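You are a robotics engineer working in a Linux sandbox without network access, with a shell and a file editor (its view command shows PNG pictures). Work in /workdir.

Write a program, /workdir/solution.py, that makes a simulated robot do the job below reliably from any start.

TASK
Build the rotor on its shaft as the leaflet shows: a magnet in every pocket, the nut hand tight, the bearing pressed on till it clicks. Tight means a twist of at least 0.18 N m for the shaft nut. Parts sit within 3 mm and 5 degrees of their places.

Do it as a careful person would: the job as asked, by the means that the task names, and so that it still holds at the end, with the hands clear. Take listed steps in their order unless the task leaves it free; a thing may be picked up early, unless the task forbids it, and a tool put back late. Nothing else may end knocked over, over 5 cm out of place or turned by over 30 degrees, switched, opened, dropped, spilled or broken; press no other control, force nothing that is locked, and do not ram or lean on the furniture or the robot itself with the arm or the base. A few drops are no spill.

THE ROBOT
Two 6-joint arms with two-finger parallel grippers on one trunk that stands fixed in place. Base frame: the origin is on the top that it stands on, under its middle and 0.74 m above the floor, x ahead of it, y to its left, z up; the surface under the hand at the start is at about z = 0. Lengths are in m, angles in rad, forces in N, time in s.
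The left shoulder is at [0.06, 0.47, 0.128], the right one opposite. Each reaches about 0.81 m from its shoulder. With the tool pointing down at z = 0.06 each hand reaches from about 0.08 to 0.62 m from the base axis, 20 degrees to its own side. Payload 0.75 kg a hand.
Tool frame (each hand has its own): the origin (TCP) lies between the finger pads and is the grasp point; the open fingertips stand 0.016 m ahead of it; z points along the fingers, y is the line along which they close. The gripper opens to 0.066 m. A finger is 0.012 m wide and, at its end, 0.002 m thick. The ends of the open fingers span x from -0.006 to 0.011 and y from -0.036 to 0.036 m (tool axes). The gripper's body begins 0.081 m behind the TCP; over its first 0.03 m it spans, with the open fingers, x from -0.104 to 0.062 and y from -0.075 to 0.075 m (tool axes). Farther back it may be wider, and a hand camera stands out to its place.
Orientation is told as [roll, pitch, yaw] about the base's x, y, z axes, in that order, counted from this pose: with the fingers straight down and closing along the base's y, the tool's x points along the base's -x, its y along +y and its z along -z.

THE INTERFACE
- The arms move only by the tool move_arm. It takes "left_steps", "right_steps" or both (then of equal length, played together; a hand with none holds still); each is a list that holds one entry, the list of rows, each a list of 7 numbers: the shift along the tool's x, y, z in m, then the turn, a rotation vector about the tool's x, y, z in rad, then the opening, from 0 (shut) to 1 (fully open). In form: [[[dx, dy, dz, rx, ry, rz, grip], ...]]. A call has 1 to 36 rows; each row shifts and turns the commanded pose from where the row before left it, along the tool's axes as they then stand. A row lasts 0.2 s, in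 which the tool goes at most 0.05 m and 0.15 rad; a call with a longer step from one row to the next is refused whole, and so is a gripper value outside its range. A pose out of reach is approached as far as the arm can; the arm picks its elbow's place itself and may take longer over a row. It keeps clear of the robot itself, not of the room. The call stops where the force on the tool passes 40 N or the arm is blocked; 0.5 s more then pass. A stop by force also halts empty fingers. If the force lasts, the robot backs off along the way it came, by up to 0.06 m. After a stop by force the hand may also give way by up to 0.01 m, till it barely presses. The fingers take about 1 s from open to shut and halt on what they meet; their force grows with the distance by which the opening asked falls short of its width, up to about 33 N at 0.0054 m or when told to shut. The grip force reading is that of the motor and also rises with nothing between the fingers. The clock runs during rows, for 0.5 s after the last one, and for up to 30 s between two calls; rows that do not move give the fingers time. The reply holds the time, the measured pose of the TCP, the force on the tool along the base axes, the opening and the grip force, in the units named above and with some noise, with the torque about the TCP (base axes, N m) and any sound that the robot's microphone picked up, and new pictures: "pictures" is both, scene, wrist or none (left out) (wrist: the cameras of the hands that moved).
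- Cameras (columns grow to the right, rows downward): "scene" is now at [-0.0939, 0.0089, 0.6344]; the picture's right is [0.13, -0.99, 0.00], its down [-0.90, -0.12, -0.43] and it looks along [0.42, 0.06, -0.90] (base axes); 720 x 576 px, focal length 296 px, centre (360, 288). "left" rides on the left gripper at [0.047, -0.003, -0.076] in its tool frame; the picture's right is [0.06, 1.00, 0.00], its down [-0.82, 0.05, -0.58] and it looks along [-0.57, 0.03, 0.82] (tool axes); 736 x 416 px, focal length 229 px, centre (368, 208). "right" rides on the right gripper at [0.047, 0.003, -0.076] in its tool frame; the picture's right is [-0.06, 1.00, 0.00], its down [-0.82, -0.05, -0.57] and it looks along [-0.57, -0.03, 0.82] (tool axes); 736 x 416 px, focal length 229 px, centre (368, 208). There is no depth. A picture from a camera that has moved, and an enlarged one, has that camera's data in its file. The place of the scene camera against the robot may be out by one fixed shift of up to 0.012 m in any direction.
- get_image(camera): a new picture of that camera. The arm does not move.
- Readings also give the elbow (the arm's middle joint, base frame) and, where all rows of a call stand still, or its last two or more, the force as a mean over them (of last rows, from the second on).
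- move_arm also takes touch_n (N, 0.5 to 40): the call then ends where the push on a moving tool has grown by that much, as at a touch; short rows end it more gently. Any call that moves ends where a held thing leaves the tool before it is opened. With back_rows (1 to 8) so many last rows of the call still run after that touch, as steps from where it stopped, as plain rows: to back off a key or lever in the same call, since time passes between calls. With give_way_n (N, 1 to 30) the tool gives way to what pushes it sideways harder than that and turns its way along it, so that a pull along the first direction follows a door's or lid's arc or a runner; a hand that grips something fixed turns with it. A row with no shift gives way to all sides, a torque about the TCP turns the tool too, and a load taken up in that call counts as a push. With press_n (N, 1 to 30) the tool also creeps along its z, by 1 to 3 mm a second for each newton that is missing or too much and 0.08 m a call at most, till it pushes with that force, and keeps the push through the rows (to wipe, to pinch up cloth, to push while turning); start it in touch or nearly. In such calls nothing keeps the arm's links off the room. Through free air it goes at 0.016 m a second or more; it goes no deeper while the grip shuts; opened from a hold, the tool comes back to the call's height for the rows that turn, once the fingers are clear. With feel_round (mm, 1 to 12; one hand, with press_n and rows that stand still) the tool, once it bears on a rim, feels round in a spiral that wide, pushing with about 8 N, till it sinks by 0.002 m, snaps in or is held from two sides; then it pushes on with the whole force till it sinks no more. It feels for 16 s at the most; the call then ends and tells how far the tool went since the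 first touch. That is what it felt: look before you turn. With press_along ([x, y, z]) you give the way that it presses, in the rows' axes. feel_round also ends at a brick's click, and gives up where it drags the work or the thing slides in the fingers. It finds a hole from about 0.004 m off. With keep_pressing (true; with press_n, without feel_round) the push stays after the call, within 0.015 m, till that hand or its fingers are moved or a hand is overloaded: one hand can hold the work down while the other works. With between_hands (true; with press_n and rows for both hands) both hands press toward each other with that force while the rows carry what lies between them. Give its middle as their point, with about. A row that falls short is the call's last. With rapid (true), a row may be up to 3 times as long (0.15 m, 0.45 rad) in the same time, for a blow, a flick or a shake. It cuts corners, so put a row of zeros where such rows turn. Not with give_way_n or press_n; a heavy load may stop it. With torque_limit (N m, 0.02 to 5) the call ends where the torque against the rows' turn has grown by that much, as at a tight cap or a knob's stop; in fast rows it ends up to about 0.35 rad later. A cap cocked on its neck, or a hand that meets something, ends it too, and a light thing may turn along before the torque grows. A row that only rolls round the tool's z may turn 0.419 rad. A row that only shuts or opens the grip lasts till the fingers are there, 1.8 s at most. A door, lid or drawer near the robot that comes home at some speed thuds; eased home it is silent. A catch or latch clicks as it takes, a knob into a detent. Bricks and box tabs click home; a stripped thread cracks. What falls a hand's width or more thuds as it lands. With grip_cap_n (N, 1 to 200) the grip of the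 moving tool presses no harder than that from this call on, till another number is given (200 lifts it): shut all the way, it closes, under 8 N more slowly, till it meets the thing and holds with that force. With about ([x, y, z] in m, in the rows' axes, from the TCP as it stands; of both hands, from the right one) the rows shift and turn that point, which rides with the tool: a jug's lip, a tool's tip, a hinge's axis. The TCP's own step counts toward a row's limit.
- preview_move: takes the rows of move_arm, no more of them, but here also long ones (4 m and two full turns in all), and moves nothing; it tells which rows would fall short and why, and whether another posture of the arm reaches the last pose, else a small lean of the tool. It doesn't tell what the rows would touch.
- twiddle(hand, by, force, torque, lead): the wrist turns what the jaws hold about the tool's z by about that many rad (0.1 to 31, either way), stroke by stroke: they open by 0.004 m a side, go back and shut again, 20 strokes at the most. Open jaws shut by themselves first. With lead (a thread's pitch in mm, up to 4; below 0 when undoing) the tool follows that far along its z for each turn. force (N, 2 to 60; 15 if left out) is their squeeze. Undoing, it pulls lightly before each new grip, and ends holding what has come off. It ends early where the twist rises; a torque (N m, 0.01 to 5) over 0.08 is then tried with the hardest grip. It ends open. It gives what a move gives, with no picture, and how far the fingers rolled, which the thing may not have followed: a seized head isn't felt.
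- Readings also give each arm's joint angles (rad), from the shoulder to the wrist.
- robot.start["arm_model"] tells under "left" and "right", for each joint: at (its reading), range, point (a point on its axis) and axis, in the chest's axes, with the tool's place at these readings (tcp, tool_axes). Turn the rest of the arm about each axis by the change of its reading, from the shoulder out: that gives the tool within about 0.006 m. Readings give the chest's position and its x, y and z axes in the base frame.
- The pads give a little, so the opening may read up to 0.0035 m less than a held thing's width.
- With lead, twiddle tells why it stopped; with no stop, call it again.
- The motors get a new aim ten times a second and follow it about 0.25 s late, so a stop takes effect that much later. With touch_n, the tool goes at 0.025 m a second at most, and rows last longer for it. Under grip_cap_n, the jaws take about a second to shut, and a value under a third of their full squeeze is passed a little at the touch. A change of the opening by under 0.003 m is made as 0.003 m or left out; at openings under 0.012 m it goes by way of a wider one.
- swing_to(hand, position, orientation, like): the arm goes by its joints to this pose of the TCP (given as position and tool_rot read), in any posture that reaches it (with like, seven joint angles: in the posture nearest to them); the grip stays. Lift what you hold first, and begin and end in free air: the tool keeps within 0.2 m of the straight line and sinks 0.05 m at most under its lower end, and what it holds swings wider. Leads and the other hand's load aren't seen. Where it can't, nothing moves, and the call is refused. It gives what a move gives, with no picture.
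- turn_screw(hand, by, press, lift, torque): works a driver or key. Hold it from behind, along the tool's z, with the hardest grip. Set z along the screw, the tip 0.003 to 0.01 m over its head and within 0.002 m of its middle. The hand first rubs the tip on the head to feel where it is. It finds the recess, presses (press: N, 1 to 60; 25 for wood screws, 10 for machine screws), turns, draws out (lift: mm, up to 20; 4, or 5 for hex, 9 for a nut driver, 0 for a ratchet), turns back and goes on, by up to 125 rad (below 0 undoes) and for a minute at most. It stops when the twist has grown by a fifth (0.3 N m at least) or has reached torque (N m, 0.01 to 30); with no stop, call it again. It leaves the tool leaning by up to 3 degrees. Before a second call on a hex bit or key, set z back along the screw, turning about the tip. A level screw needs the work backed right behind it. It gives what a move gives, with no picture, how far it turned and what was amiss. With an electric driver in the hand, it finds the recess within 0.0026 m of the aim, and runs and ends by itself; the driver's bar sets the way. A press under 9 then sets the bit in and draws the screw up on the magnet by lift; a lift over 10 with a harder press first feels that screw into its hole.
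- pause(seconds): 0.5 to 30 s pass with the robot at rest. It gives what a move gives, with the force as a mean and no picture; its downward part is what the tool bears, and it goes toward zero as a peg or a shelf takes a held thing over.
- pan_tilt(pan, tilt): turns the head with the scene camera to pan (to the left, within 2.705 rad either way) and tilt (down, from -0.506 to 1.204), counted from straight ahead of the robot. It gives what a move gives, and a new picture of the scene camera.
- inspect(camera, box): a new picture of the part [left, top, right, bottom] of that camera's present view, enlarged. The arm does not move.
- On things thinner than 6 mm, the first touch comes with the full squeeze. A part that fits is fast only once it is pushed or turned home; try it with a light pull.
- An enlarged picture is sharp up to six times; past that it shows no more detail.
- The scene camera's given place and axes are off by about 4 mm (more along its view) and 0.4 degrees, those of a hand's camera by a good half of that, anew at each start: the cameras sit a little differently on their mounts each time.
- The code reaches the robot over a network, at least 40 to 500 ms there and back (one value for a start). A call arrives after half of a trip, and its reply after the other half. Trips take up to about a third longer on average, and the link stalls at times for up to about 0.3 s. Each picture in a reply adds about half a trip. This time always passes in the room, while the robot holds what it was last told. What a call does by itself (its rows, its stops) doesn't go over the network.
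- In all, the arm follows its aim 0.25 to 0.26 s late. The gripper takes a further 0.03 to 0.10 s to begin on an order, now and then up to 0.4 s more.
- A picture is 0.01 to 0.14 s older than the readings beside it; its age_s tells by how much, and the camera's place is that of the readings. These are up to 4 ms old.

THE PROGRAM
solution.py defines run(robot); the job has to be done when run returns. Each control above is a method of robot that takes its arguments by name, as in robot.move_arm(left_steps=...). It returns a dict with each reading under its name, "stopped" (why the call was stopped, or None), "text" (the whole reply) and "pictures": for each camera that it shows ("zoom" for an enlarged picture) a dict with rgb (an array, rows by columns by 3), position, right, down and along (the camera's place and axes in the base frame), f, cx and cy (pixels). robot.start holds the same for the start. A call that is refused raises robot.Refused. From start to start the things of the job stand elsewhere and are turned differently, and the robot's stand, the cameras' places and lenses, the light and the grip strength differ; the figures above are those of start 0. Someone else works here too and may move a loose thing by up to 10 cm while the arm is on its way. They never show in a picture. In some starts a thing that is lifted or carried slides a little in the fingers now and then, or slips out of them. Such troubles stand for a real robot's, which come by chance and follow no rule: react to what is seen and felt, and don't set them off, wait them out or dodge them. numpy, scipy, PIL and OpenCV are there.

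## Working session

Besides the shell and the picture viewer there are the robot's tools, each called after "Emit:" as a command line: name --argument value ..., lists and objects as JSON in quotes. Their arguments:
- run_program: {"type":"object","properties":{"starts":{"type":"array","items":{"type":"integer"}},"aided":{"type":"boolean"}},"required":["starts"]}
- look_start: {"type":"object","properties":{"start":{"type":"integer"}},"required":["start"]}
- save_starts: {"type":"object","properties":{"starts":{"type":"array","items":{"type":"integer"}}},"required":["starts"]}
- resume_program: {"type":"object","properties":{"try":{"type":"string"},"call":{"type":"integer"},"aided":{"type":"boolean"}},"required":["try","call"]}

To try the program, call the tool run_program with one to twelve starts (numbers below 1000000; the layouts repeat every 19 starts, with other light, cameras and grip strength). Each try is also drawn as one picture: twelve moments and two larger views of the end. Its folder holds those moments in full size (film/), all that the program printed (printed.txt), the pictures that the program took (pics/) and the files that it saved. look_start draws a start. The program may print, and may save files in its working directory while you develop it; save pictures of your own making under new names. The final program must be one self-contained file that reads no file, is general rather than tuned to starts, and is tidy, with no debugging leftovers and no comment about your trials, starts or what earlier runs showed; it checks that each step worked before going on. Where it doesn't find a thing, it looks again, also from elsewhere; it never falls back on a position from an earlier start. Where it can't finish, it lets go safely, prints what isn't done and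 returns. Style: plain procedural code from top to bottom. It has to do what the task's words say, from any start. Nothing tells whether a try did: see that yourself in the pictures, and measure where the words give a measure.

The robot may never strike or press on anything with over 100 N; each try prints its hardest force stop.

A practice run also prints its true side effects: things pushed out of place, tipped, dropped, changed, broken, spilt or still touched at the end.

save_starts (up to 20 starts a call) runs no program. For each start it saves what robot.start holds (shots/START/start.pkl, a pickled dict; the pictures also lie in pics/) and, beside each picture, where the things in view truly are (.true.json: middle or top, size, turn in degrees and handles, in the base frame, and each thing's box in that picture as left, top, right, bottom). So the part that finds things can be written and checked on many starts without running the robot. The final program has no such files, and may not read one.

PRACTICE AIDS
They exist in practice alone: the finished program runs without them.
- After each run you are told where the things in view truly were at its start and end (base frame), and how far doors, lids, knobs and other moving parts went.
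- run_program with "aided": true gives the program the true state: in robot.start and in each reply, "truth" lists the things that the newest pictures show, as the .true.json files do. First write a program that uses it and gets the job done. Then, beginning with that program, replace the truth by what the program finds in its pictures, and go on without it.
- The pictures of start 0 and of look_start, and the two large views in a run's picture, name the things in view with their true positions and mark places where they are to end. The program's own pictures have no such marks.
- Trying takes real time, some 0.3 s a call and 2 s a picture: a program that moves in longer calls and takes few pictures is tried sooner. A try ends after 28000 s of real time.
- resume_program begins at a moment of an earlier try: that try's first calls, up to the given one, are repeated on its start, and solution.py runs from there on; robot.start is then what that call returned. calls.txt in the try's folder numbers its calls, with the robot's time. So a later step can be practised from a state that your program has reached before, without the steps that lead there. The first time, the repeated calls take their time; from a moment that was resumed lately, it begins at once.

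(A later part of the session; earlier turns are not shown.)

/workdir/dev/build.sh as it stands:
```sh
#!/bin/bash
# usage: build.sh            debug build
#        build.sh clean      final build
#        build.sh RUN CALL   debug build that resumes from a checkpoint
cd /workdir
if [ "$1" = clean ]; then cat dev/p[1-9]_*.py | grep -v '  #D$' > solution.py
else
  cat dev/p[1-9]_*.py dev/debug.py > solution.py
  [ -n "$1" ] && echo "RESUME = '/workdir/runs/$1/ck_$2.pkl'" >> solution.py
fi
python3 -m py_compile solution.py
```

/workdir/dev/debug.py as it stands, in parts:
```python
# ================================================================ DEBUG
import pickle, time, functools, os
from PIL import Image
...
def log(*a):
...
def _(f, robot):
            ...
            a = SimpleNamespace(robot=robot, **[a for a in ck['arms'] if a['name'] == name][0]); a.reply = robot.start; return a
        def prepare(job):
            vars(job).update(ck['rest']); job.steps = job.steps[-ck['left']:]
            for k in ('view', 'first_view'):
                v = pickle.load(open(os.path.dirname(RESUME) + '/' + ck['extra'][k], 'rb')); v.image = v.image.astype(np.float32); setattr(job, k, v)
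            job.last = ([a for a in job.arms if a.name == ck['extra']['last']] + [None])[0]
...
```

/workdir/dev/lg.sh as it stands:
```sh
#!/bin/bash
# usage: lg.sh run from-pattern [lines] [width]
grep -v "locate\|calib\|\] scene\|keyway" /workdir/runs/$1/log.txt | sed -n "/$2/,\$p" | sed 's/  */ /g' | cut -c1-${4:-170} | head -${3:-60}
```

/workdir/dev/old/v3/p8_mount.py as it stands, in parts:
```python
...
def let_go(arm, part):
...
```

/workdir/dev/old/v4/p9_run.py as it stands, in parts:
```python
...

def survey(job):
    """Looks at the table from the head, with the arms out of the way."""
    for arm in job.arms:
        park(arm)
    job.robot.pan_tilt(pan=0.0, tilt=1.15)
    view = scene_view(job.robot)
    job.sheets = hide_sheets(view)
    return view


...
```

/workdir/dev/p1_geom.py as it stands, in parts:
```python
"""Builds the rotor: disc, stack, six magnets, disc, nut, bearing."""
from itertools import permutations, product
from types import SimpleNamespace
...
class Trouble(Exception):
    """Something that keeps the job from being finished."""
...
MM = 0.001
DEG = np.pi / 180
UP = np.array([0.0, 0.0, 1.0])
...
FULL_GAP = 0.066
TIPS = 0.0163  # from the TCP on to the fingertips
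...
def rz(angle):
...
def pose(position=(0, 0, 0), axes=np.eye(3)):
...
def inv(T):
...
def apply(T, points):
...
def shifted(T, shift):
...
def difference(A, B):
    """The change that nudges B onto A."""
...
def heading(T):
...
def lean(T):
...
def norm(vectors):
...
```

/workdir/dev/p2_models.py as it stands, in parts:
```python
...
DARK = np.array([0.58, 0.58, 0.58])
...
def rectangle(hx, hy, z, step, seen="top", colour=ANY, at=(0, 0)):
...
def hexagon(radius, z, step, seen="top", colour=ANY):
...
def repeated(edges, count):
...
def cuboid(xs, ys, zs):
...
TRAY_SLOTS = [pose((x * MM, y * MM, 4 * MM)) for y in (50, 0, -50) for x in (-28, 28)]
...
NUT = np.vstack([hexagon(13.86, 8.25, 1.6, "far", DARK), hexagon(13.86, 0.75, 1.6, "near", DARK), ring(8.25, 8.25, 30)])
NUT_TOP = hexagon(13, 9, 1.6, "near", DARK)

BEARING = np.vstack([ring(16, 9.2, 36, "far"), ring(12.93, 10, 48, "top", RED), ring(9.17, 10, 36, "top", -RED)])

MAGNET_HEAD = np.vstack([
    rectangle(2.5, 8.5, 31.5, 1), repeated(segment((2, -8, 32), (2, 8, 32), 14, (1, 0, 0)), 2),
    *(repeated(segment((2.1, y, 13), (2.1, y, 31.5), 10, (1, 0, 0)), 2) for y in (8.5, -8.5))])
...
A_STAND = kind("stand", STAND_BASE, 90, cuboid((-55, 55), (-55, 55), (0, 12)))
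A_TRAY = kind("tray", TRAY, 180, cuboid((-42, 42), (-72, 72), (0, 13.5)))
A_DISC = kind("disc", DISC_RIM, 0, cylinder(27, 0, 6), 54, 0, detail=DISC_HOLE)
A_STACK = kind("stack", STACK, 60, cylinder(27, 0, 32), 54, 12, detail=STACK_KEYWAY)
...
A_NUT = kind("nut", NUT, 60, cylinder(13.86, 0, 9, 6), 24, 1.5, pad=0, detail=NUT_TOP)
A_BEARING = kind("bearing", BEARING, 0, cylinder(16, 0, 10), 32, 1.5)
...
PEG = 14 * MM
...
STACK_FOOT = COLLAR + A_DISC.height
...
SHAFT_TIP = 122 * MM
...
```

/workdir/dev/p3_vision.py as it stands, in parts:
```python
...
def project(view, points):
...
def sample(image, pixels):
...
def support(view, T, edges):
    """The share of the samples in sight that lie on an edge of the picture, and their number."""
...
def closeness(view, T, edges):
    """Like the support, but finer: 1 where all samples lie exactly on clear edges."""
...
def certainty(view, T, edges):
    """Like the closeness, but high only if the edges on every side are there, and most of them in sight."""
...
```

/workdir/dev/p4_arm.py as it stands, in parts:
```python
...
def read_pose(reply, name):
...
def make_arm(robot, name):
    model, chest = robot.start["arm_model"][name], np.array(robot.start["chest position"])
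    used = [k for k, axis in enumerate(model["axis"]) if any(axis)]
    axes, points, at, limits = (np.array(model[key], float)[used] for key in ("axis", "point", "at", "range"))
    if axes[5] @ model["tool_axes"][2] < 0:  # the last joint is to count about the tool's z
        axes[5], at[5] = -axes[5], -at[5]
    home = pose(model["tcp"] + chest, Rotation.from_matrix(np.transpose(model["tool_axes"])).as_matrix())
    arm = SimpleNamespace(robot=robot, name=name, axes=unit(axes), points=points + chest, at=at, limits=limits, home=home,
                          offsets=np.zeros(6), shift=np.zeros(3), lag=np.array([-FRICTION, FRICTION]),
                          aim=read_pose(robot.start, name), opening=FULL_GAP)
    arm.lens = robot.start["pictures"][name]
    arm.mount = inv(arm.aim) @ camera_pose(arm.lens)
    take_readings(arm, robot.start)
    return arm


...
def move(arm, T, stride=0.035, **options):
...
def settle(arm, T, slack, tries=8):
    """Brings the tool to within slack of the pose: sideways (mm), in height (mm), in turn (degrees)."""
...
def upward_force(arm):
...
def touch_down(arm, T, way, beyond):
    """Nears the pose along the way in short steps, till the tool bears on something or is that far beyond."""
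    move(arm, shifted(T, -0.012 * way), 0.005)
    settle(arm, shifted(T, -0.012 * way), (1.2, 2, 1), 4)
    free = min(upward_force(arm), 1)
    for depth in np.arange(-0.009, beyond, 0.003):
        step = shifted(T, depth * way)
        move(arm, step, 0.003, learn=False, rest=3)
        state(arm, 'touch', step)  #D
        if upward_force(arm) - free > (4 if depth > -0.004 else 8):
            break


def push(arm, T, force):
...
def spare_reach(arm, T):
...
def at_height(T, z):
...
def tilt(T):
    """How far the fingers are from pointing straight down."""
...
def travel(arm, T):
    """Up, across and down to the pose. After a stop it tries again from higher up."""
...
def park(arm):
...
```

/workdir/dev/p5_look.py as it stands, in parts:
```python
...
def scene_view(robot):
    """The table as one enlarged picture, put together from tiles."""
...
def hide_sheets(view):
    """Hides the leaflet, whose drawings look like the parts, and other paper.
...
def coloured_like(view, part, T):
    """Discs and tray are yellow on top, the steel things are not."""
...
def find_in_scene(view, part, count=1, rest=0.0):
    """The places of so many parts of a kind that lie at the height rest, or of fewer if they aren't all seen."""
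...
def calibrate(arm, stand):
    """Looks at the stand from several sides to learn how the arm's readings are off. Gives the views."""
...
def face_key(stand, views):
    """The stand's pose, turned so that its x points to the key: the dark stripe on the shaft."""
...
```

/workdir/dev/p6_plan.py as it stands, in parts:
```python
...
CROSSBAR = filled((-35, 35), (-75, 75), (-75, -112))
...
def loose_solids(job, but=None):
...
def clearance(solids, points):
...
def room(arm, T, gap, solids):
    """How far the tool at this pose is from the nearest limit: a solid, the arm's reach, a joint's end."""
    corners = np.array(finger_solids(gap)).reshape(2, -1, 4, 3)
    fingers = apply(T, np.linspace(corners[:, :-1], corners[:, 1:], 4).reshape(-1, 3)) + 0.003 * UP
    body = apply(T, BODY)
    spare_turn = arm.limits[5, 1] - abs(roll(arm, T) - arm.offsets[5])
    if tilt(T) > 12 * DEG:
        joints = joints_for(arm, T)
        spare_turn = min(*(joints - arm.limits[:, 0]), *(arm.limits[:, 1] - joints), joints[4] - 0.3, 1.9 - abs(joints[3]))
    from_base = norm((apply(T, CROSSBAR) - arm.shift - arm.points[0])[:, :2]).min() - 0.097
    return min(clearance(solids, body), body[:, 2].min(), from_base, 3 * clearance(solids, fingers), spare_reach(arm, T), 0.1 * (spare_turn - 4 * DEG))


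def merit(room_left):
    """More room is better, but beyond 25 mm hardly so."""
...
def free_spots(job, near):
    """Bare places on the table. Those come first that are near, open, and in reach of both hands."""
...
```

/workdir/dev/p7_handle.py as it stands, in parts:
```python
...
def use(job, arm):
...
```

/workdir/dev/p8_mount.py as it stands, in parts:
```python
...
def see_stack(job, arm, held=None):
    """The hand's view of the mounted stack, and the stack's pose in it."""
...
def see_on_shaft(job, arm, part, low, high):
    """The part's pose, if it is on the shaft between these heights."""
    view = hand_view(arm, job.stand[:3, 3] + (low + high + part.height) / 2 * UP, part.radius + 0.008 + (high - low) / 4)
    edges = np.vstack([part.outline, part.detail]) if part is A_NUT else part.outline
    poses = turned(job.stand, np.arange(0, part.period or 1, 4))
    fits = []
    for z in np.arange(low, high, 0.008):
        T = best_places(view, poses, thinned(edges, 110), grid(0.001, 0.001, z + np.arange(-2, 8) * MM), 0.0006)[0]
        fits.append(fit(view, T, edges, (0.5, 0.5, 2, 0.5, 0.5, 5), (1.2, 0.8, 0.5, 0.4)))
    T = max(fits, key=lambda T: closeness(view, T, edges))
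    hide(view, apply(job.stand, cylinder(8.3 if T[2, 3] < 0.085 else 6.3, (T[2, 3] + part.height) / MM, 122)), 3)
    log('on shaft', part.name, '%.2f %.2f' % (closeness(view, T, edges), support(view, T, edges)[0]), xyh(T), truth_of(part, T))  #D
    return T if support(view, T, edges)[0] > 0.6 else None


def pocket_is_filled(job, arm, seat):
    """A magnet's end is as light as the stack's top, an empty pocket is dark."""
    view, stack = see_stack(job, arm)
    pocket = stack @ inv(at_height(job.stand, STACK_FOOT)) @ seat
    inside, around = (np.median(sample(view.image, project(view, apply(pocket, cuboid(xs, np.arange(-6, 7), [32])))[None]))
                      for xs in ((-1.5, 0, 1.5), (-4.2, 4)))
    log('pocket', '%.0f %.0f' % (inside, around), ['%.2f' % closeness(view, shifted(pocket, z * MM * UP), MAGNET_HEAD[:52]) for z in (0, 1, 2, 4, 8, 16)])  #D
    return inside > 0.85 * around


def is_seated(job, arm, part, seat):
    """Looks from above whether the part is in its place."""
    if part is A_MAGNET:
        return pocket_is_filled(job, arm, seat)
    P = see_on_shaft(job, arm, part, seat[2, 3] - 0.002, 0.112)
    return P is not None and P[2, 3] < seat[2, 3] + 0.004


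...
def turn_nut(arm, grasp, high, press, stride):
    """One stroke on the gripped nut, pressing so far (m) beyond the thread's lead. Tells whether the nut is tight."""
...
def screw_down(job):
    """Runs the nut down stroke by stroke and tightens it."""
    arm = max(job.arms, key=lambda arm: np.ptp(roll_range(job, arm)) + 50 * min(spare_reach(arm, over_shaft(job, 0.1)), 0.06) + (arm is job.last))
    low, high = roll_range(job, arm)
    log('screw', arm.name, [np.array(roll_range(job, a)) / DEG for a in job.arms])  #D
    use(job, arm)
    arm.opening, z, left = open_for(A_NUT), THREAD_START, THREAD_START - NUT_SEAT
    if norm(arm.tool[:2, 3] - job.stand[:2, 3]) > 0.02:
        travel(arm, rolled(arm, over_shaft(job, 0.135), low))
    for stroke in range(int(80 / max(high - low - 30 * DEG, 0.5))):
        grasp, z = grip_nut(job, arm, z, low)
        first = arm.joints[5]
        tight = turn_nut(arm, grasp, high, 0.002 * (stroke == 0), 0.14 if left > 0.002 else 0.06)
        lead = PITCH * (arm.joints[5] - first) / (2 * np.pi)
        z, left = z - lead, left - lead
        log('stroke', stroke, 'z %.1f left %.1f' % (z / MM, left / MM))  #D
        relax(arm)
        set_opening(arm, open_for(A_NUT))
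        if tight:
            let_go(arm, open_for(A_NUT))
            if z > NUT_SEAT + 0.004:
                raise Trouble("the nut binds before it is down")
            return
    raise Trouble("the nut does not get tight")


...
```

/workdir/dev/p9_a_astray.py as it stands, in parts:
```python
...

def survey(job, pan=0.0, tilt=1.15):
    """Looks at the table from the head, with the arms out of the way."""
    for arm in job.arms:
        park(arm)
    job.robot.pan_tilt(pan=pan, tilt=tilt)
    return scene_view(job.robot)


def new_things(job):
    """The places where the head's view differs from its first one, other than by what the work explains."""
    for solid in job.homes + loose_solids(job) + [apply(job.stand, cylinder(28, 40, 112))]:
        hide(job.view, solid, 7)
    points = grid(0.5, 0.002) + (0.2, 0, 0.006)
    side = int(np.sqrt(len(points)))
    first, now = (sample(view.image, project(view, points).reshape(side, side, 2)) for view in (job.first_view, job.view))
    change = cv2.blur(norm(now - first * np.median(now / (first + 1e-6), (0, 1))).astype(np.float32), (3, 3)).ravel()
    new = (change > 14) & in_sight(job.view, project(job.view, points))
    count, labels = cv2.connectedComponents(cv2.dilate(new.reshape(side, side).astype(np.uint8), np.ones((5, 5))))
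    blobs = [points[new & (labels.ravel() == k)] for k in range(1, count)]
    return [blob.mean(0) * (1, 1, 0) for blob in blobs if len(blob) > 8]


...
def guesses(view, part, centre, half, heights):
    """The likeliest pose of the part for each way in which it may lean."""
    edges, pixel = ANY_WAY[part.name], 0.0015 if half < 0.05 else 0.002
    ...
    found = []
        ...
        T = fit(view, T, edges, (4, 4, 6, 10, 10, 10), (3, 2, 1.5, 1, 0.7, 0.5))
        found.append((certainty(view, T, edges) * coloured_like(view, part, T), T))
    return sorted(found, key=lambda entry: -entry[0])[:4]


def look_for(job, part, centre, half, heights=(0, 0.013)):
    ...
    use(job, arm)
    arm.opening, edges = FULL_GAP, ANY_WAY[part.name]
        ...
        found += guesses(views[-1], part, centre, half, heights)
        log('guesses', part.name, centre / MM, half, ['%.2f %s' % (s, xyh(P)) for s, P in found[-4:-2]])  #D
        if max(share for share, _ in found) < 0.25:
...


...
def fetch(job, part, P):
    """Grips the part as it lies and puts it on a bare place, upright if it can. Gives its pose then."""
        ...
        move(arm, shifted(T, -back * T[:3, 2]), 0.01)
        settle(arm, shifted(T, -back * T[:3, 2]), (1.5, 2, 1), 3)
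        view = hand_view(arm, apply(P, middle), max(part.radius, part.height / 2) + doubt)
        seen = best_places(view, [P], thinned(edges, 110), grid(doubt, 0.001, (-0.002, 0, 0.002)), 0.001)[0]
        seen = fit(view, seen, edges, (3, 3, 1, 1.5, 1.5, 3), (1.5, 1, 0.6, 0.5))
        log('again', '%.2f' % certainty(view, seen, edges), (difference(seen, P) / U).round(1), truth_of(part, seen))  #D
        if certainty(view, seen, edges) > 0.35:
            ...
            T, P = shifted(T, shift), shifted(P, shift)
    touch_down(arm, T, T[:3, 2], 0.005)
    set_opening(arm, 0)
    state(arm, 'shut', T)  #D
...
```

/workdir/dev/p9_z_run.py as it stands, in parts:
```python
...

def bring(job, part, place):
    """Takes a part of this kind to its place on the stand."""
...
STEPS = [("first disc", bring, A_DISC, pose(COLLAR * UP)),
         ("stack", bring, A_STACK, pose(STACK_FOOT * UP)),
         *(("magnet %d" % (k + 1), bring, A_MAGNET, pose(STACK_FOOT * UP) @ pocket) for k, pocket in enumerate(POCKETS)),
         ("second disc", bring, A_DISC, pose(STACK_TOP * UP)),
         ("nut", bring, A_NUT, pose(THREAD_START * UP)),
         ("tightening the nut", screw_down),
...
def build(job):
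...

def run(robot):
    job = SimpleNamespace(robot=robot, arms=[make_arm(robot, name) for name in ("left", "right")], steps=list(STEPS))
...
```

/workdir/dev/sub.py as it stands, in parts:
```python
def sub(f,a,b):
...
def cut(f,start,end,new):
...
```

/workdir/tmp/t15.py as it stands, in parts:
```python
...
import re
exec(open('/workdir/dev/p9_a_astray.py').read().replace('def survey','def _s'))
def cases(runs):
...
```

```bash
cd /workdir; mkdir -p dev/old/v5; cp dev/p*.py dev/old/v5/; python3 - <<'E'
exec(open('/workdir/dev/sub.py').read())
sub('p2_models.py','''NUT_TOP = hexagon(13, 9, 1.6, "near", DARK)
''','''NUT_TOP = hexagon(13, 9, 1.6, "near", DARK)
NUT_CROWN = np.vstack([hexagon(13.86, 8.25, 1.6, "far", DARK), NUT_TOP])
''')
sub('p8_mount.py','edges = np.vstack([part.outline, part.detail]) if part is A_NUT else part.outline','edges = NUT_CROWN if part is A_NUT else part.outline')
sub('p8_mount.py','return T if support(view, T, edges)[0] > 0.6 else None','return T if support(view, T, edges)[0] > 0.52 else None')
cut('p8_mount.py','def pocket_is_filled','def is_seated','''def pocket_is_filled(job, arm, seat):
    """A magnet's end is as light as the stack's top, an empty pocket is dark. Nor may the magnet stand out."""
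    view, stack = see_stack(job, arm)
    pocket = stack @ inv(at_height(job.stand, STACK_FOOT)) @ seat
    inside, around = (np.median(sample(view.image, project(view, apply(pocket, cuboid(xs, np.arange(-6, 7), [32])))[None]))
                      for xs in ((-1.5, 0, 1.5), (-4.2, 4)))
    scores = [closeness(view, shifted(pocket, z * MM * UP), MAGNET_END) for z in range(25)]
    log('pocket', '%.0f %.0f' % (inside, around), '%.2f %.2f' % (max(scores[:4]), max(scores[4:])), np.argmax(scores))  #D
    return inside > 0.85 * around and max(scores[4:]) < max(max(scores[:4]) + 0.1, 0.65)


''')
sub('p2_models.py','''MAGNET_HEAD = np.vstack([
    rectangle(2.5, 8.5, 31.5, 1), repeated(''','''MAGNET_END = rectangle(2.5, 8.5, 31.5, 1)
MAGNET_HEAD = np.vstack([
    MAGNET_END, repeated(''')
# nut strokes that lose the nut
sub('p8_mount.py','''        tight = turn_nut(arm, grasp, high, 0.002 * (stroke == 0), 0.14 if left > 0.002 else 0.06)
''','''        try:
            tight = turn_nut(arm, grasp, high, 0.002 * (stroke == 0), 0.14 if left > 0.002 else 0.06)
        except Slipped:
            tight = False
''')
# refused poses are remembered
sub('p4_arm.py','aim=read_pose(robot.start, name), opening=FULL_GAP)','aim=read_pose(robot.start, name), opening=FULL_GAP, barred=[])')
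sub('p6_plan.py','''        spare_turn = min(*(joints - arm.limits[:, 0]), *(arm.limits[:, 1] - joints), joints[4] - 0.3, 1.9 - abs(joints[3]))
    from_base = norm((apply(T, CROSSBAR) - arm.shift - arm.points[0])[:, :2]).min() - 0.097
    return min(clearance(solids, body), body[:, 2].min(), from_base, 3 * clearance(solids, fingers), spare_reach(arm, T), 0.1 * (spare_turn - 4 * DEG))
''','''        spare_turn = min(*(joints - arm.limits[:, 0]), *(arm.limits[:, 1] - joints), joints[4] - 0.3, 1.9 - abs(joints[3]))
    from_base = norm(((body if tilt(T) > 12 * DEG else apply(T, CROSSBAR)) - arm.shift - arm.points[0])[:, :2]).min() - 0.097
    from_barred = [norm(difference(T, B) * np.repeat((1, 0.1), 3)) - 0.04 for B in arm.barred]
    return min(clearance(solids, body), body[:, 2].min(), from_base, 3 * clearance(solids, fingers), spare_reach(arm, T),
               0.1 * (spare_turn - 4 * DEG), *from_barred)
''')
sub('p6_plan.py','''a solid, the arm's reach, a joint's end."""''','''a solid, the arm's reach, a joint's end,
    a pose that the arm has failed to reach."""''')
sub('p9_a_astray.py','''        settle(arm, shifted(T, -back * T[:3, 2]), (1.5, 2, 1), 3)
''','''        settle(arm, shifted(T, -back * T[:3, 2]), (1.5, 2, 1), 3)
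        if norm(arm.tool[:3, 3] + back * T[:3, 2] - T[:3, 3]) > 0.008:
            arm.barred.append(T)
            return fetch(job, part, P)
''')
sub('p9_a_astray.py','''    touch_down(arm, T, T[:3, 2], 0.005)
''','''    if touch_down(arm, T, T[:3, 2], 0.005):
        move(arm, shifted(arm.tool, 0.001 * UP), learn=False)
''')
sub('p4_arm.py','''till the tool bears on something or is that far beyond."""''','''till the tool bears on something or is that far beyond.
    Tells whether it bears."""''')
sub('p4_arm.py','''        if upward_force(arm) - free > (4 if depth > -0.004 else 8):
            break
''','''        if upward_force(arm) - free > (4 if depth > -0.004 else 8):
            return True
    return False
''')
sub('p9_a_astray.py','''        found.append((certainty(view, T, edges) * coloured_like(view, part, T), T))
    return sorted(found, key=lambda entry: -entry[0])[:4]''','''        found.append((certainty(view, T, edges) * coloured_like(view, part, T), T, leaning % 90 == spin % 90 == 0))
    return [entry[:2] for entry in sorted(found, key=lambda entry: -entry[0] - 0.3 * entry[2])[:5]]''')
sub('p9_a_astray.py','''"""The likeliest pose of the part for each way in which it may lean."""''','''"""The part's likeliest poses among the ways in which it may lean. Lying flat counts in a pose's favour."""''')
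sub('p9_a_astray.py',"found[-4:-2]","found[-5:-3]")
cut('p9_a_astray.py','def survey','def new_things','''def survey(job):
    """Looks at the table from the head, with the arms out of the way."""
    for arm in job.arms:
        park(arm)
    job.robot.pan_tilt(pan=job.head[0], tilt=job.head[1])
    return scene_view(job.robot)


''')
cut('p9_z_run.py','def prepare','def bring','''HEAD_POSES = [(0.0, 1.15), (0.35, 1.0), (-0.35, 1.0)]  # pan, tilt
WANTED = [(A_STAND, 1, 0), (A_TRAY, 1, 0), (A_DISC, 2, PEG), (A_STACK, 1, 0), (A_BEARING, 1, 0), (A_NUT, 1, 0)]  # how many, how high


def find_things(job):
    """Finds the things on the table, with the head turned another way if some aren't seen.
    Loose parts that are still missing are searched for with the hands' cameras when their turn comes."""
    found = {part.name: [] for part, _, _ in WANTED}
    for job.head in HEAD_POSES:
        job.first_view = job.view = survey(job)
        job.sheets = hide_sheets(job.view)
        for part, count, rest in WANTED:
            found[part.name] = max(find_in_scene(job.view, part, count, rest), found[part.name], key=len)
        if all(len(found[part.name]) == count for part, count, _ in WANTED):
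            break
    if not found["stand"] or not found["tray"]:
        raise Trouble("the shaft's stand or the magnets' tray is not to be seen")
    job.stand, job.tray = (pose(T[:3, 3] * (1, 1, 0), rz(heading(T))) for T in found["stand"] + found["tray"])
    job.lying = dict(found, magnet=[job.tray @ T for T in TRAY_SLOTS])
    job.pegs = [P[:3, 3] * (1, 1, 0) for P in job.lying["disc"]]
    job.homes = loose_solids(job)


def prepare(job):
    """Finds the things, calibrates both arms on the stand, and sees where the shaft's key is."""
    find_things(job)
    views = []
    for arm in job.arms[::-1]:
        use(job, arm)
        views += calibrate(arm, job.stand)
    job.stand = face_key(job.stand, views)


''')
cut('p9_z_run.py','def run(robot)',None,'''def withdraw(job, arm):
    """Sets down what the hand still holds, unless that is on the shaft, and takes the hand away."""
    on_shaft = arm.opening == 0 and norm(arm.tool[:2, 3] - job.stand[:2, 3]) < 0.03 and arm.tool[2, 3] < SHAFT_TIP + TIPS
    if arm.opening == 0 and arm.gap > 0.002 and not on_shaft:
        for spot in free_spots(job, arm.tool[:3, 3])[:1]:
            T = pose(spot + 0.05 * UP, arm.tool[:3, :3])
            travel(arm, shifted(T, 0.02 * UP))
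            touch_down(arm, T, -UP, 0.045)
    let_go(arm, min(arm.gap + 0.012, FULL_GAP))
    park(arm)


def run(robot):
    arms = [make_arm(robot, name) for name in ("left", "right")]
    job = SimpleNamespace(robot=robot, arms=arms, last=None, steps=list(STEPS))
    try:
        prepare(job)
        build(job)
    except (Trouble, Slipped, robot.Refused) as trouble:
        log('TROUBLE', repr(trouble), traceback.format_exc())  #D
        print("Not done:", ", ".join(step[0] for step in job.steps), "-", str(trouble) or "a part has slipped")
        for arm in sorted(arms, key=lambda arm: arm is not job.last):
            with suppress(Trouble, Slipped, robot.Refused):
                withdraw(job, arm)
''')
sub('p1_geom.py','from itertools import','from contextlib import suppress\nfrom itertools import')
sub('debug.py','import pickle, time, functools, os','import pickle, time, functools, os, traceback')
E
dev/build.sh; echo ok
```

```text
ok
```

Emit:
run_program --starts '[2,1,16,0,4,12]' --aided true

```text
start 2: the program ran to its end; ended at 1321 s after 839 calls; force stops 0; side effects: none; picture: runs/028_start2/film.png
truly, at the start (base frame, m): lamination stack middle [0.249, 0.264, 0.016], turned 140.0 degrees; brass end disc middle [0.114, 0.24, 0.017], turned -127.0 degrees; brass end disc middle [0.115, 0.338, 0.017], turned -40.0 degrees; magnet blank middle [0.122, -0.04, 0.02], turned -90.0 degrees; magnet blank middle [0.122, -0.09, 0.02], turned -90.0 degrees; magnet blank middle [0.122, -0.14, 0.02], turned -90.0 degrees; magnet blank middle [0.178, -0.04, 0.02], turned -90.0 degrees; magnet blank middle [0.178, -0.09, 0.02], turned -90.0 degrees; magnet blank middle [0.178, -0.14, 0.02], turned -90.0 degrees; shaft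 nut middle [0.107, -0.213, 0.005], turned -80.0 degrees; rotor bearing middle [0.255, 0.038, 0.005], turned -30.0 degrees; rotor leaflet middle [0.43, 0.022, 0.133], turned -92.0 degrees; clipboard middle [0.415, 0.56, 0.009], turned -95.0 degrees
truly, at the end (base frame, m): lamination stack middle [0.15, 0.1, 0.066], turned -91.0 degrees; brass end disc middle [0.15, 0.1, 0.085], turned -90.0 degrees; brass end disc middle [0.15, 0.1, 0.047], turned -90.0 degrees; rotor bearing middle [0.15, 0.1, 0.104], turned -160.0 degrees; clipboard middle [0.415, 0.56, 0.009], turned -95.0 degrees

start 1: the program ran to its end; ended at 1046 s after 604 calls; force stops 0; side effects: none; picture: runs/028_start1/film.png
truly, at the start (base frame, m): lamination stack middle [0.375, -0.094, 0.016], turned 15.0 degrees; brass end disc middle [0.215, 0.142, 0.017], turned -120.0 degrees; brass end disc middle [0.215, 0.238, 0.017], turned -40.0 degrees; magnet blank middle [0.222, -0.14, 0.02], turned -90.0 degrees; magnet blank middle [0.222, -0.19, 0.02], turned -90.0 degrees; magnet blank middle [0.222, -0.24, 0.02], turned -90.0 degrees; magnet blank middle [0.278, -0.14, 0.02], turned -90.0 degrees; magnet blank middle [0.278, -0.19, 0.02], turned -90.0 degrees; magnet blank middle [0.278, -0.24, 0.02], turned -90.0 degrees; shaft nut middle [0.375, 0.137, 0.005], turned -79.0 degrees; rotor bearing middle [0.061, -0.094, 0.005], turned 24.0 degrees; clipboard middle [0.515, 0.46, 0.009], turned -95.0 degrees; rotor leaflet middle [0.525, -0.009, 0.133], turned -89.0 degrees
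truly, at the end (base frame, m): lamination stack middle [0.25, 0.0, 0.066], turned -92.0 degrees; brass end disc middle [0.25, 0.0, 0.085], turned -87.0 degrees; brass end disc middle [0.25, 0.0, 0.047], turned -89.0 degrees; shaft nut middle [0.25, 0.0, 0.092], turned 28.0 degrees; rotor bearing middle [0.25, 0.0, 0.104], turned 54.0 degrees; clipboard middle [0.515, 0.46, 0.009], turned -95.0 degrees

start 16: the program ran to its end; ended at 619 s after 419 calls; force stops 0; side effects: none; picture: runs/028_start16/film.png
truly, at the start (base frame, m): lamination stack middle [0.018, 0.264, 0.016], turned 97.0 degrees; brass end disc middle [0.114, 0.144, 0.017], turned -116.0 degrees; brass end disc middle [0.115, 0.238, 0.017], turned -40.0 degrees; magnet blank middle [0.122, -0.14, 0.02], turned -90.0 degrees; magnet blank middle [0.122, -0.19, 0.02], turned -90.0 degrees; magnet blank middle [0.122, -0.24, 0.02], turned -90.0 degrees; magnet blank middle [0.178, -0.14, 0.02], turned -90.0 degrees; magnet blank middle [0.178, -0.19, 0.02], turned -90.0 degrees; magnet blank middle [0.178, -0.24, 0.02], turned -90.0 degrees; shaft nut middle [0.206, 0.067, 0.005], turned 176.0 degrees; rotor bearing middle [0.247, -0.266, 0.005], turned 11.0 degrees; clipboard middle [0.415, 0.46, 0.009], turned -95.0 degrees; rotor leaflet middle [0.458, 0.041, 0.133], turned -103.0 degrees
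truly, at the end (base frame, m): lamination stack middle [0.15, 0.0, 0.066], turned -91.0 degrees; brass end disc middle [0.15, 0.0, 0.085], turned -91.0 degrees; brass end disc middle [0.15, 0.0, 0.047], turned -90.0 degrees; shaft nut middle [0.203, 0.067, 0.005], turned 176.0 degrees; rotor bearing middle [0.247, -0.266, 0.005], turned 11.0 degrees; clipboard middle [0.415, 0.46, 0.009], turned -95.0 degrees
Not done: nut, tightening the nut, bearing, pressing the bearing - the nut lies where no hand can grip it

start 0: the program ran to its end; ended at 1089 s after 595 calls; force stops 0; side effects: none; picture: runs/028_start0/film.png
truly, at the start (base frame, m): lamination stack middle [0.351, 0.041, 0.016], turned 68.0 degrees; brass end disc middle [0.215, 0.142, 0.017], turned -120.0 degrees; brass end disc middle [0.215, 0.238, 0.017], turned -40.0 degrees; magnet blank middle [0.222, -0.14, 0.02], turned -90.0 degrees; magnet blank middle [0.222, -0.19, 0.02], turned -90.0 degrees; magnet blank middle [0.222, -0.24, 0.02], turned -90.0 degrees; magnet blank middle [0.278, -0.14, 0.02], turned -90.0 degrees; magnet blank middle [0.278, -0.19, 0.02], turned -90.0 degrees; magnet blank middle [0.278, -0.24, 0.02], turned -90.0 degrees; shaft nut middle [0.348, -0.096, 0.005], turned 174.0 degrees; rotor bearing middle [0.109, -0.245, 0.005], turned -10.0 degrees; clipboard middle [0.515, 0.46, 0.009], turned -95.0 degrees; rotor leaflet middle [0.521, 0.073, 0.133], turned -95.0 degrees
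truly, at the end (base frame, m): lamination stack middle [0.25, 0.0, 0.066], turned -90.0 degrees; brass end disc middle [0.25, 0.0, 0.085], turned -92.0 degrees; brass end disc middle [0.25, 0.0, 0.047], turned -91.0 degrees; shaft nut middle [0.25, 0.0, 0.092], turned -28.0 degrees; rotor bearing middle [0.25, 0.0, 0.104], turned -10.0 degrees; clipboard middle [0.515, 0.46, 0.009], turned -95.0 degrees

start 4: the program ran to its end; ended at 977 s after 552 calls; force stops 1, the hardest at 40 N; side effects: none; picture: runs/028_start4/film.png
truly, at the start (base frame, m): lamination stack middle [0.266, 0.173, 0.016], turned -23.0 degrees; brass end disc middle [0.115, 0.092, 0.017], turned -120.0 degrees; brass end disc middle [0.114, 0.186, 0.017], turned -31.0 degrees; magnet blank middle [0.122, -0.19, 0.02], turned -90.0 degrees; magnet blank middle [0.122, -0.24, 0.02], turned -90.0 degrees; magnet blank middle [0.122, -0.29, 0.02], turned -90.0 degrees; magnet blank middle [0.178, -0.19, 0.02], turned -90.0 degrees; magnet blank middle [0.178, -0.24, 0.02], turned -90.0 degrees; magnet blank middle [0.178, -0.29, 0.02], turned -90.0 degrees; shaft nut middle [0.005, -0.171, 0.005], turned 32.0 degrees; rotor bearing middle [0.21, -0.387, 0.005], turned -22.0 degrees; rotor leaflet middle [0.405, -0.131, 0.133], turned -82.0 degrees; clipboard middle [0.415, 0.41, 0.009], turned -95.0 degrees
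truly, at the end (base frame, m): lamination stack middle [0.15, -0.05, 0.066], turned -92.0 degrees; brass end disc middle [0.15, -0.05, 0.047], turned -90.0 degrees; brass end disc middle [0.15, -0.05, 0.085], turned -90.0 degrees; shaft nut middle [0.15, -0.05, 0.092], turned -134.0 degrees; rotor bearing middle [0.15, -0.05, 0.104], turned 38.0 degrees; clipboard middle [0.415, 0.41, 0.009], turned -95.0 degrees; rotor leaflet middle [0.405, -0.131, 0.133], turned -82.0 degrees

start 12: the program ran to its end; ended at 1058 s after 622 calls; force stops 1, the hardest at 40 N; side effects: none; picture: runs/028_start12/film.png
truly, at the start (base frame, m): lamination stack middle [0.173, 0.155, 0.016], turned -168.0 degrees; brass end disc middle [0.065, 0.142, 0.017], turned -120.0 degrees; brass end disc middle [0.065, 0.24, 0.017], turned -40.0 degrees; magnet blank middle [0.072, -0.14, 0.02], turned -90.0 degrees; magnet blank middle [0.072, -0.19, 0.02], turned -90.0 degrees; magnet blank middle [0.072, -0.24, 0.02], turned -90.0 degrees; magnet blank middle [0.128, -0.14, 0.02], turned -90.0 degrees; magnet blank middle [0.128, -0.19, 0.02], turned -90.0 degrees; magnet blank middle [0.128, -0.24, 0.02], turned -90.0 degrees; shaft nut middle [0.002, 0.114, 0.005], turned 83.0 degrees; rotor bearing middle [0.241, -0.244, 0.005], turned -166.0 degrees; clipboard middle [0.365, 0.46, 0.009], turned -95.0 degrees
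truly, at the end (base frame, m): lamination stack middle [0.1, 0.0, 0.066], turned -91.0 degrees; brass end disc middle [0.1, 0.0, 0.085], turned -90.0 degrees; brass end disc middle [0.1, 0.0, 0.047], turned -91.0 degrees; rotor bearing middle [0.1, 0.0, 0.104], turned 114.0 degrees; clipboard middle [0.365, 0.46, 0.009], turned -95.0 degrees; rotor leaflet middle [0.381, 0.015, 0.133], turned -86.0 degrees
```

```bash
cd /workdir; dev/lg.sh 028_start16 "===== nut" 40 190; for r in 028_start4 028_start12; do echo "--- $r"; grep -v "locate" runs/$r/log.txt | grep -B7 -A4 "40 N" | sed 's/  */ /g' | cut -c1-170; done
```

```text
[375 549s] ===== nut checkpoint 375
[379 556s] lying nut 0.94 [216.6 55.7 0.3 56.6 0.1] TRUE [206 67 5] 176.0
[383 560s] lying nut 0.90 [216.9 56.1 0.3 56.5 0. ] TRUE [206 67 5] 176.0
[384 562s] glide z 27.4 [ 1. -0.6 0.6 -0.1 -0. -0. ] F [0.07, -0.5, 1.04] gap 36.0
[385 563s] glide z 21.1 [ 0.4 0.6 -1.4 0.4 0.2 0.1] F [-0.14, 0.01, 0.85] gap 36.0
[386 564s] glide z 18.5 [ 0.6 0.3 0.4 -0.1 -0.1 0.1] F [0.65, -0.85, 0.18] gap 36.0
[386 564s] settled z 18.5 [ 0.6 0.3 0.4 -0.1 -0.1 0.1] F [0.65, -0.85, 0.18] gap 36.0
[387 566s] shut z 18.4 [ 0.5 0.4 0.3 -0.1 -0. 0.2] F [0.42, -1.13, 0.43] gap 23.2
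[388 566s] held nut 0.87 0.89 [-0.2 0. -0. -0.1 0.1 -0.1] in hand [ 0.36 0.03 18.1 ] at [217.1 56.2 0.3 56.6 0.2] TRUE [206 67 5] 176.0
[390 570s] >> move_arm ['heard: thud', 'stopped in row 7 (left hand): the held thing left the tool; the commanded pose is now the measured one']
[390 570s] SLIPPED [ 213.6 56.6 174. -122.2 179.7]
[402 578s] new things [[153.0, -23.0, 0.0], [112.0, 116.0, 0.0], [68.0, 228.0, 0.0], [112.0, 487.0, 0.0]] near [213.63 56.64 174. ]
[406 588s] guesses nut [153.35 -22.71 0. ] 0.025 ['0.45 [162.2 -11.3 11.2 0.5 5.5]', '0.44 [144. -25.6 13.6 50.2 88.3]']
[411 600s] guesses nut [153.35 -22.71 0. ] 0.025 ['0.43 [160.5 -22.8 12.3 10.7 8.9]', '0.41 [140.5 -21. 13.4 15.4 88.6]']
[411 600s] look_for nut 0.44 [160.3 -29.2 13. 78.4 58.8] [161. -25. 15.] TRUE [203 67 5] 176.0
[411 600s] fetch left -0.038 [160.4 -28.9 25.6 0. 180. ] 36.1 False [ 0. 0. 0. 78.4 58.8]
[411 600s] TROUBLE Trouble('the nut lies where no hand can grip it') Traceback (most recent call last):
 File "solution.py", line 1708, in run
 build(job)
 ~~~~~^^^^^
 File "solution.py", line 1685, in build
 action(job, *details)
 ~~~~~~^^^^^^^^^^^^^^^
 File "solution.py", line 1646, in bring
 recover(job, part, job.stand[:3, 3] if astray is None else astray, seat)
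 ~~~~~~~^^^^^^^^^^^^^^^^^^^^^^^^^^^^^^^^^^^^^^^^^^^^^^^^^^^^^^^^^^^^^^^^^
 File "solution.py", line 1591, in recover
 P = fetch(job, part, P)
 File "solution.py", line 1548, in fetch
 raise Trouble("the %s lies where no hand can grip it" % part.name)
<run_path>.Trouble: the nut lies where no hand can grip it

--- 028_start4
[389 618s] glide z 139.2 [-0.3 0.3 0.2 0.1 0.2 0.1] F [0.24, 1.12, 0.44] gap 23.1
[390 619s] glide z 133.9 [ 0.6 -0.9 -0.8 0. -0.1 0. ] F [-0.07, 0.32, 0.81] gap 23.1
[391 621s] glide z 129.5 [-0.8 0.6 -0.9 -0.1 0.4 -0.1] F [0.12, -0.1, 0.75] gap 23.1
[392 622s] glide z 125.7 [-0.5 0.2 -0.5 0.1 0. 0.1] F [0.25, 0.96, 0.43] gap 23.1
[393 624s] glide z 121.3 [ 0. -0.3 -0.6 0.1 0. 0.1] F [-0.05, -0.2, 0.43] gap 23.1
[394 625s] glide z 118.1 [ 0.1 -0. 0.4 -0.1 0. 0.2] F [-0.16, 0.76, 0.9] gap 23.1
[394 625s] over z 118.1 [ 0.1 -0. 0.4 -0.1 0. 0.2] F [-0.16, 0.76, 0.9] gap 23.1
[395 626s] >> move_arm ['stopped in row 4 (right hand): the force on the tool passed its limit at 40 N (the readings are from after the stop); the commanded pose is now t
[395 626s] lower 95.4 z 113.5 [ 0.8 -0.1 1.4 0.1 -0.3 0. ] F [0.5, 0.7, -5.0] gap 23.1
[395 626s] reached 96.8
[399 631s] on shaft nut 0.59 0.60 [ 145. -54.6 96.8 -119.7 0. ] TRUE [150 -50 102] -60.0
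[399 631s] ===== tightening the nut checkpoint 399
--- 028_start12
[554 953s] tighten j6 41.7 0.14 0.0233
[555 954s] tighten j6 43.0 0.21 0.0233
[556 956s] tighten j6 44.7 0.21 0.0233
[557 957s] tighten j6 46.1 0.25 0.0233
[558 958s] tighten j6 47.4 0.32 0.0233
[559 960s] tighten j6 48.7 0.33 0.0233
[559 960s] stroke 11 z 86.9 left 0.2
[561 962s] >> move_arm ['stopped in row 1 (left hand): the force on the tool passed its limit at 40 N (the readings are from after the stop); the commanded pose is now th
[564 967s] ===== bearing checkpoint 564
[569 979s] lying bearing 0.85 [ 245.4 -235.5 -0.1 0. 0. ] TRUE [ 241 -244 5] -166.0
[574 985s] lying bearing 0.95 [ 245.2 -235.3 -0.2 -0. 0.1] TRUE [ 241 -244 5] -166.0
[575 987s] glide z 25.8 [-0.9 -0.1 -1.1 -0. 0. 0.2] F [0.38, -0.08, 0.74] gap 43.7
```

```bash
cd /workdir; for r in 028_start2 028_start1 028_start16 028_start0 028_start4 028_start12; do echo "--- $r"; grep "=====\|SLIP\|look_for\|fetch\|screw\|wiggled\|>> .*stopped\|>> .*reach" runs/$r/log.txt | sed 's/  */ /g; s/checkpoint [0-9]*//; s/===== //; s/wiggled.*/W/' | cut -c1-110 | tr '\n' ' ' | sed 's/\[ *\([0-9]*\) *[0-9]*s\]/[\1]/g' | cut -c1-1500; echo; done
```

```text
--- 028_start2
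[30] first disc  [47] >> move_arm ['heard: thud', 'stopped in row 6 (left hand): the held thing left the tool; the command [47] SLIPPED [139.7 113.2 172.6 -17.5 179.5] [71] look_for disc 0.70 [128.4 187.5 2.5 0. 5.4] [128. 187. 6.] TRUE [131 194 5] -100.0 tilt 5 [71] fetch left 0.044 [129.6 190.5 16.5 0. 180. ] 66.0 True [0. 0. 0. 0. 5.4] [145] stack  [165] >> move_arm ['heard: thud', 'stopped in row 1 (left hand): the held thing left the tool; the comman [165] SLIPPED [ 245.5 254.7 177.5 -104.7 179.7] [186] look_for stack 0.79 [252.2 253.8 1.9 -50. 0.1] [252. 254. 18.] TRUE [255 260 16] 137.0 [232] magnet 1  [270] magnet 2  [309] magnet 3  [345] magnet 4  [377] W [391] magnet 5  [452] W [468] magnet 6  [535] second disc  [580] nut  [597] >> move_arm ['heard: thud', 'stopped in row 4 (right hand): the held thing left the tool; the comma [597] SLIPPED [ 179.8 -130.5 174.7 -4.6 179.7] [624] look_for nut 0.87 [ 202.4 -327.3 -0.2 -29.8 0.7] [ 202. -327. 4.] TRUE [ 205 -320 5] 150.0 tilt 180 [685] tightening the nut  [685] screw left [array([-165., 165.]), array([-165., -165.])] [776] >> move_arm ['stopped in row 22 (left hand): the torque grew by the amount asked; the commanded po [788] bearing  [819] pressing the bearing  

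--- 028_start1
[28] first disc  [60] W [65] W [67] W [75] W [82] stack  [125] W [135] magnet 1  [165] W [176] W [182] magnet 2  [216] magnet 3  [251] W [256] magnet 4  [285] W [290] magnet 5  [324] W [330] magnet 6  [365] second disc  [405] nut  [443] tightening the nut  [443] screw left [array([-165., 165.]), array([-165., 165.])] [527] >> move_arm ['stopped in row 27 (left hand): the torque grew by the amount asked; the commanded pos [542] bearing  [577] W [582] pressing the bearing  

--- 028_start16
[30] first disc  [73] stack  [115] W [117] W [119] W [121] W [126] magnet 1  [160] magnet 2  [190] W [196] magnet 3  [228] magnet 4  [263] magnet 5  [294] W [299] magnet 6  [329] W [334] second disc  [375] nut  [390] >> move_arm ['heard: thud', 'stopped in row 7 (left hand): the held thing left the tool; the comman [390] SLIPPED [ 213.6 56.6 174. -122.2 179.7] [411] look_for nut 0.44 [160.3 -29.2 13. 78.4 58.8] [161. -25. 15.] TRUE [203 67 5] 176.0 [411] fetch left -0.038 [160.4 -28.9 25.6 0. 180. ] 36.1 False [ 0. 0. 0. 78.4 58.8]  P = fetch(job, part, P)  File "solution.py", line 1548, in fetch 

--- 028_start0
[30] first disc  [72] stack  [121] magnet 1  [152] W [157] magnet 2  [193] magnet 3  [228] W [248] magnet 4  [285] magnet 5  [320] magnet 6  [355] second disc  [389] W [396] nut  [435] tightening the nut  [435] screw right [array([-165., 165.]), array([-165., 165.])] [530] >> move_arm ['stopped in row 20 (right hand): the torque grew by the amount asked; the commanded po [539] bearing  [576] pressing the bearing  

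--- 028_start4
[30] first disc  [71] stack  [124] magnet 1  [153] W [159] magnet 2  [191] W [196] magnet 3  [228] magnet 4  [260] magnet 5  [292] magnet 6  [323] second disc  [362] nut  [395] >> move_arm ['stopped in row 4 (right hand): the force on the tool passed its limit at 40 N (the re [399] tightening the nut  [399] screw right [array([-165., 165.]), array([-165., 165.])] [480] >> move_arm ['stopped in row 30 (right hand): the torque grew by the amount asked; the commanded po [491] bearing  [530] pressing the bearing  

--- 028_start12
[30] first disc  [73] stack  [113] magnet 1  [145] magnet 2  [172] W [190] magnet 3  [225] magnet 4  [261] magnet 5  [288] W [293] magnet 6  [328] second disc  [365] nut  [368] >> move_arm ["right hand out of reach, approached as far as the arm can: row 15 (row 15: the arm wo [369] >> move_arm ["right hand out of reach, approached as far as the arm can: row 1 (row 1: the arm woul [371] >> move_arm ["right hand out of reach, approached as far as the arm can: row 1 (row 1: the arm woul [373] >> move_arm ["right hand out of reach, approached as far as the arm can: row 1 (row 1: the arm woul [383] look_for nut 0.91 [ 7.5 123.9 0.4 -36.6 0.1] [ 8. 124. 5.] TRUE [ 2 114 5] 83.0 [383] fetch left 0.046 [ 18.8 128.8 14.1 23.4 140. ] 36.0 True [ 0. 0. 0. -36.6 0.1] [405] >> move_arm ['left hand out of reach, approached as far as the arm can: row 25 (row 25: joint 5 at  [416] >> move_arm ['left hand out of reach, approached as far as the arm can: row 11 (row 11: joint 5 at  [417] >> move_arm ['left hand out of reach, approached as far as the arm can: row 1 (row 1: joint 5 at it [447] tightening the nut  [447] screw left [array([-165., 70.]), array([-80., 165.])] [553] >> move_arm ['stopped in row 12 (left hand): the torque grew by the amount asked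; the commanded pos [561] >> move_arm ['stopped in row 1 (left hand): the force on the tool passed its limit at 40 N (the rea [564] bearing  [596] W [600] pressing the bearing  
```

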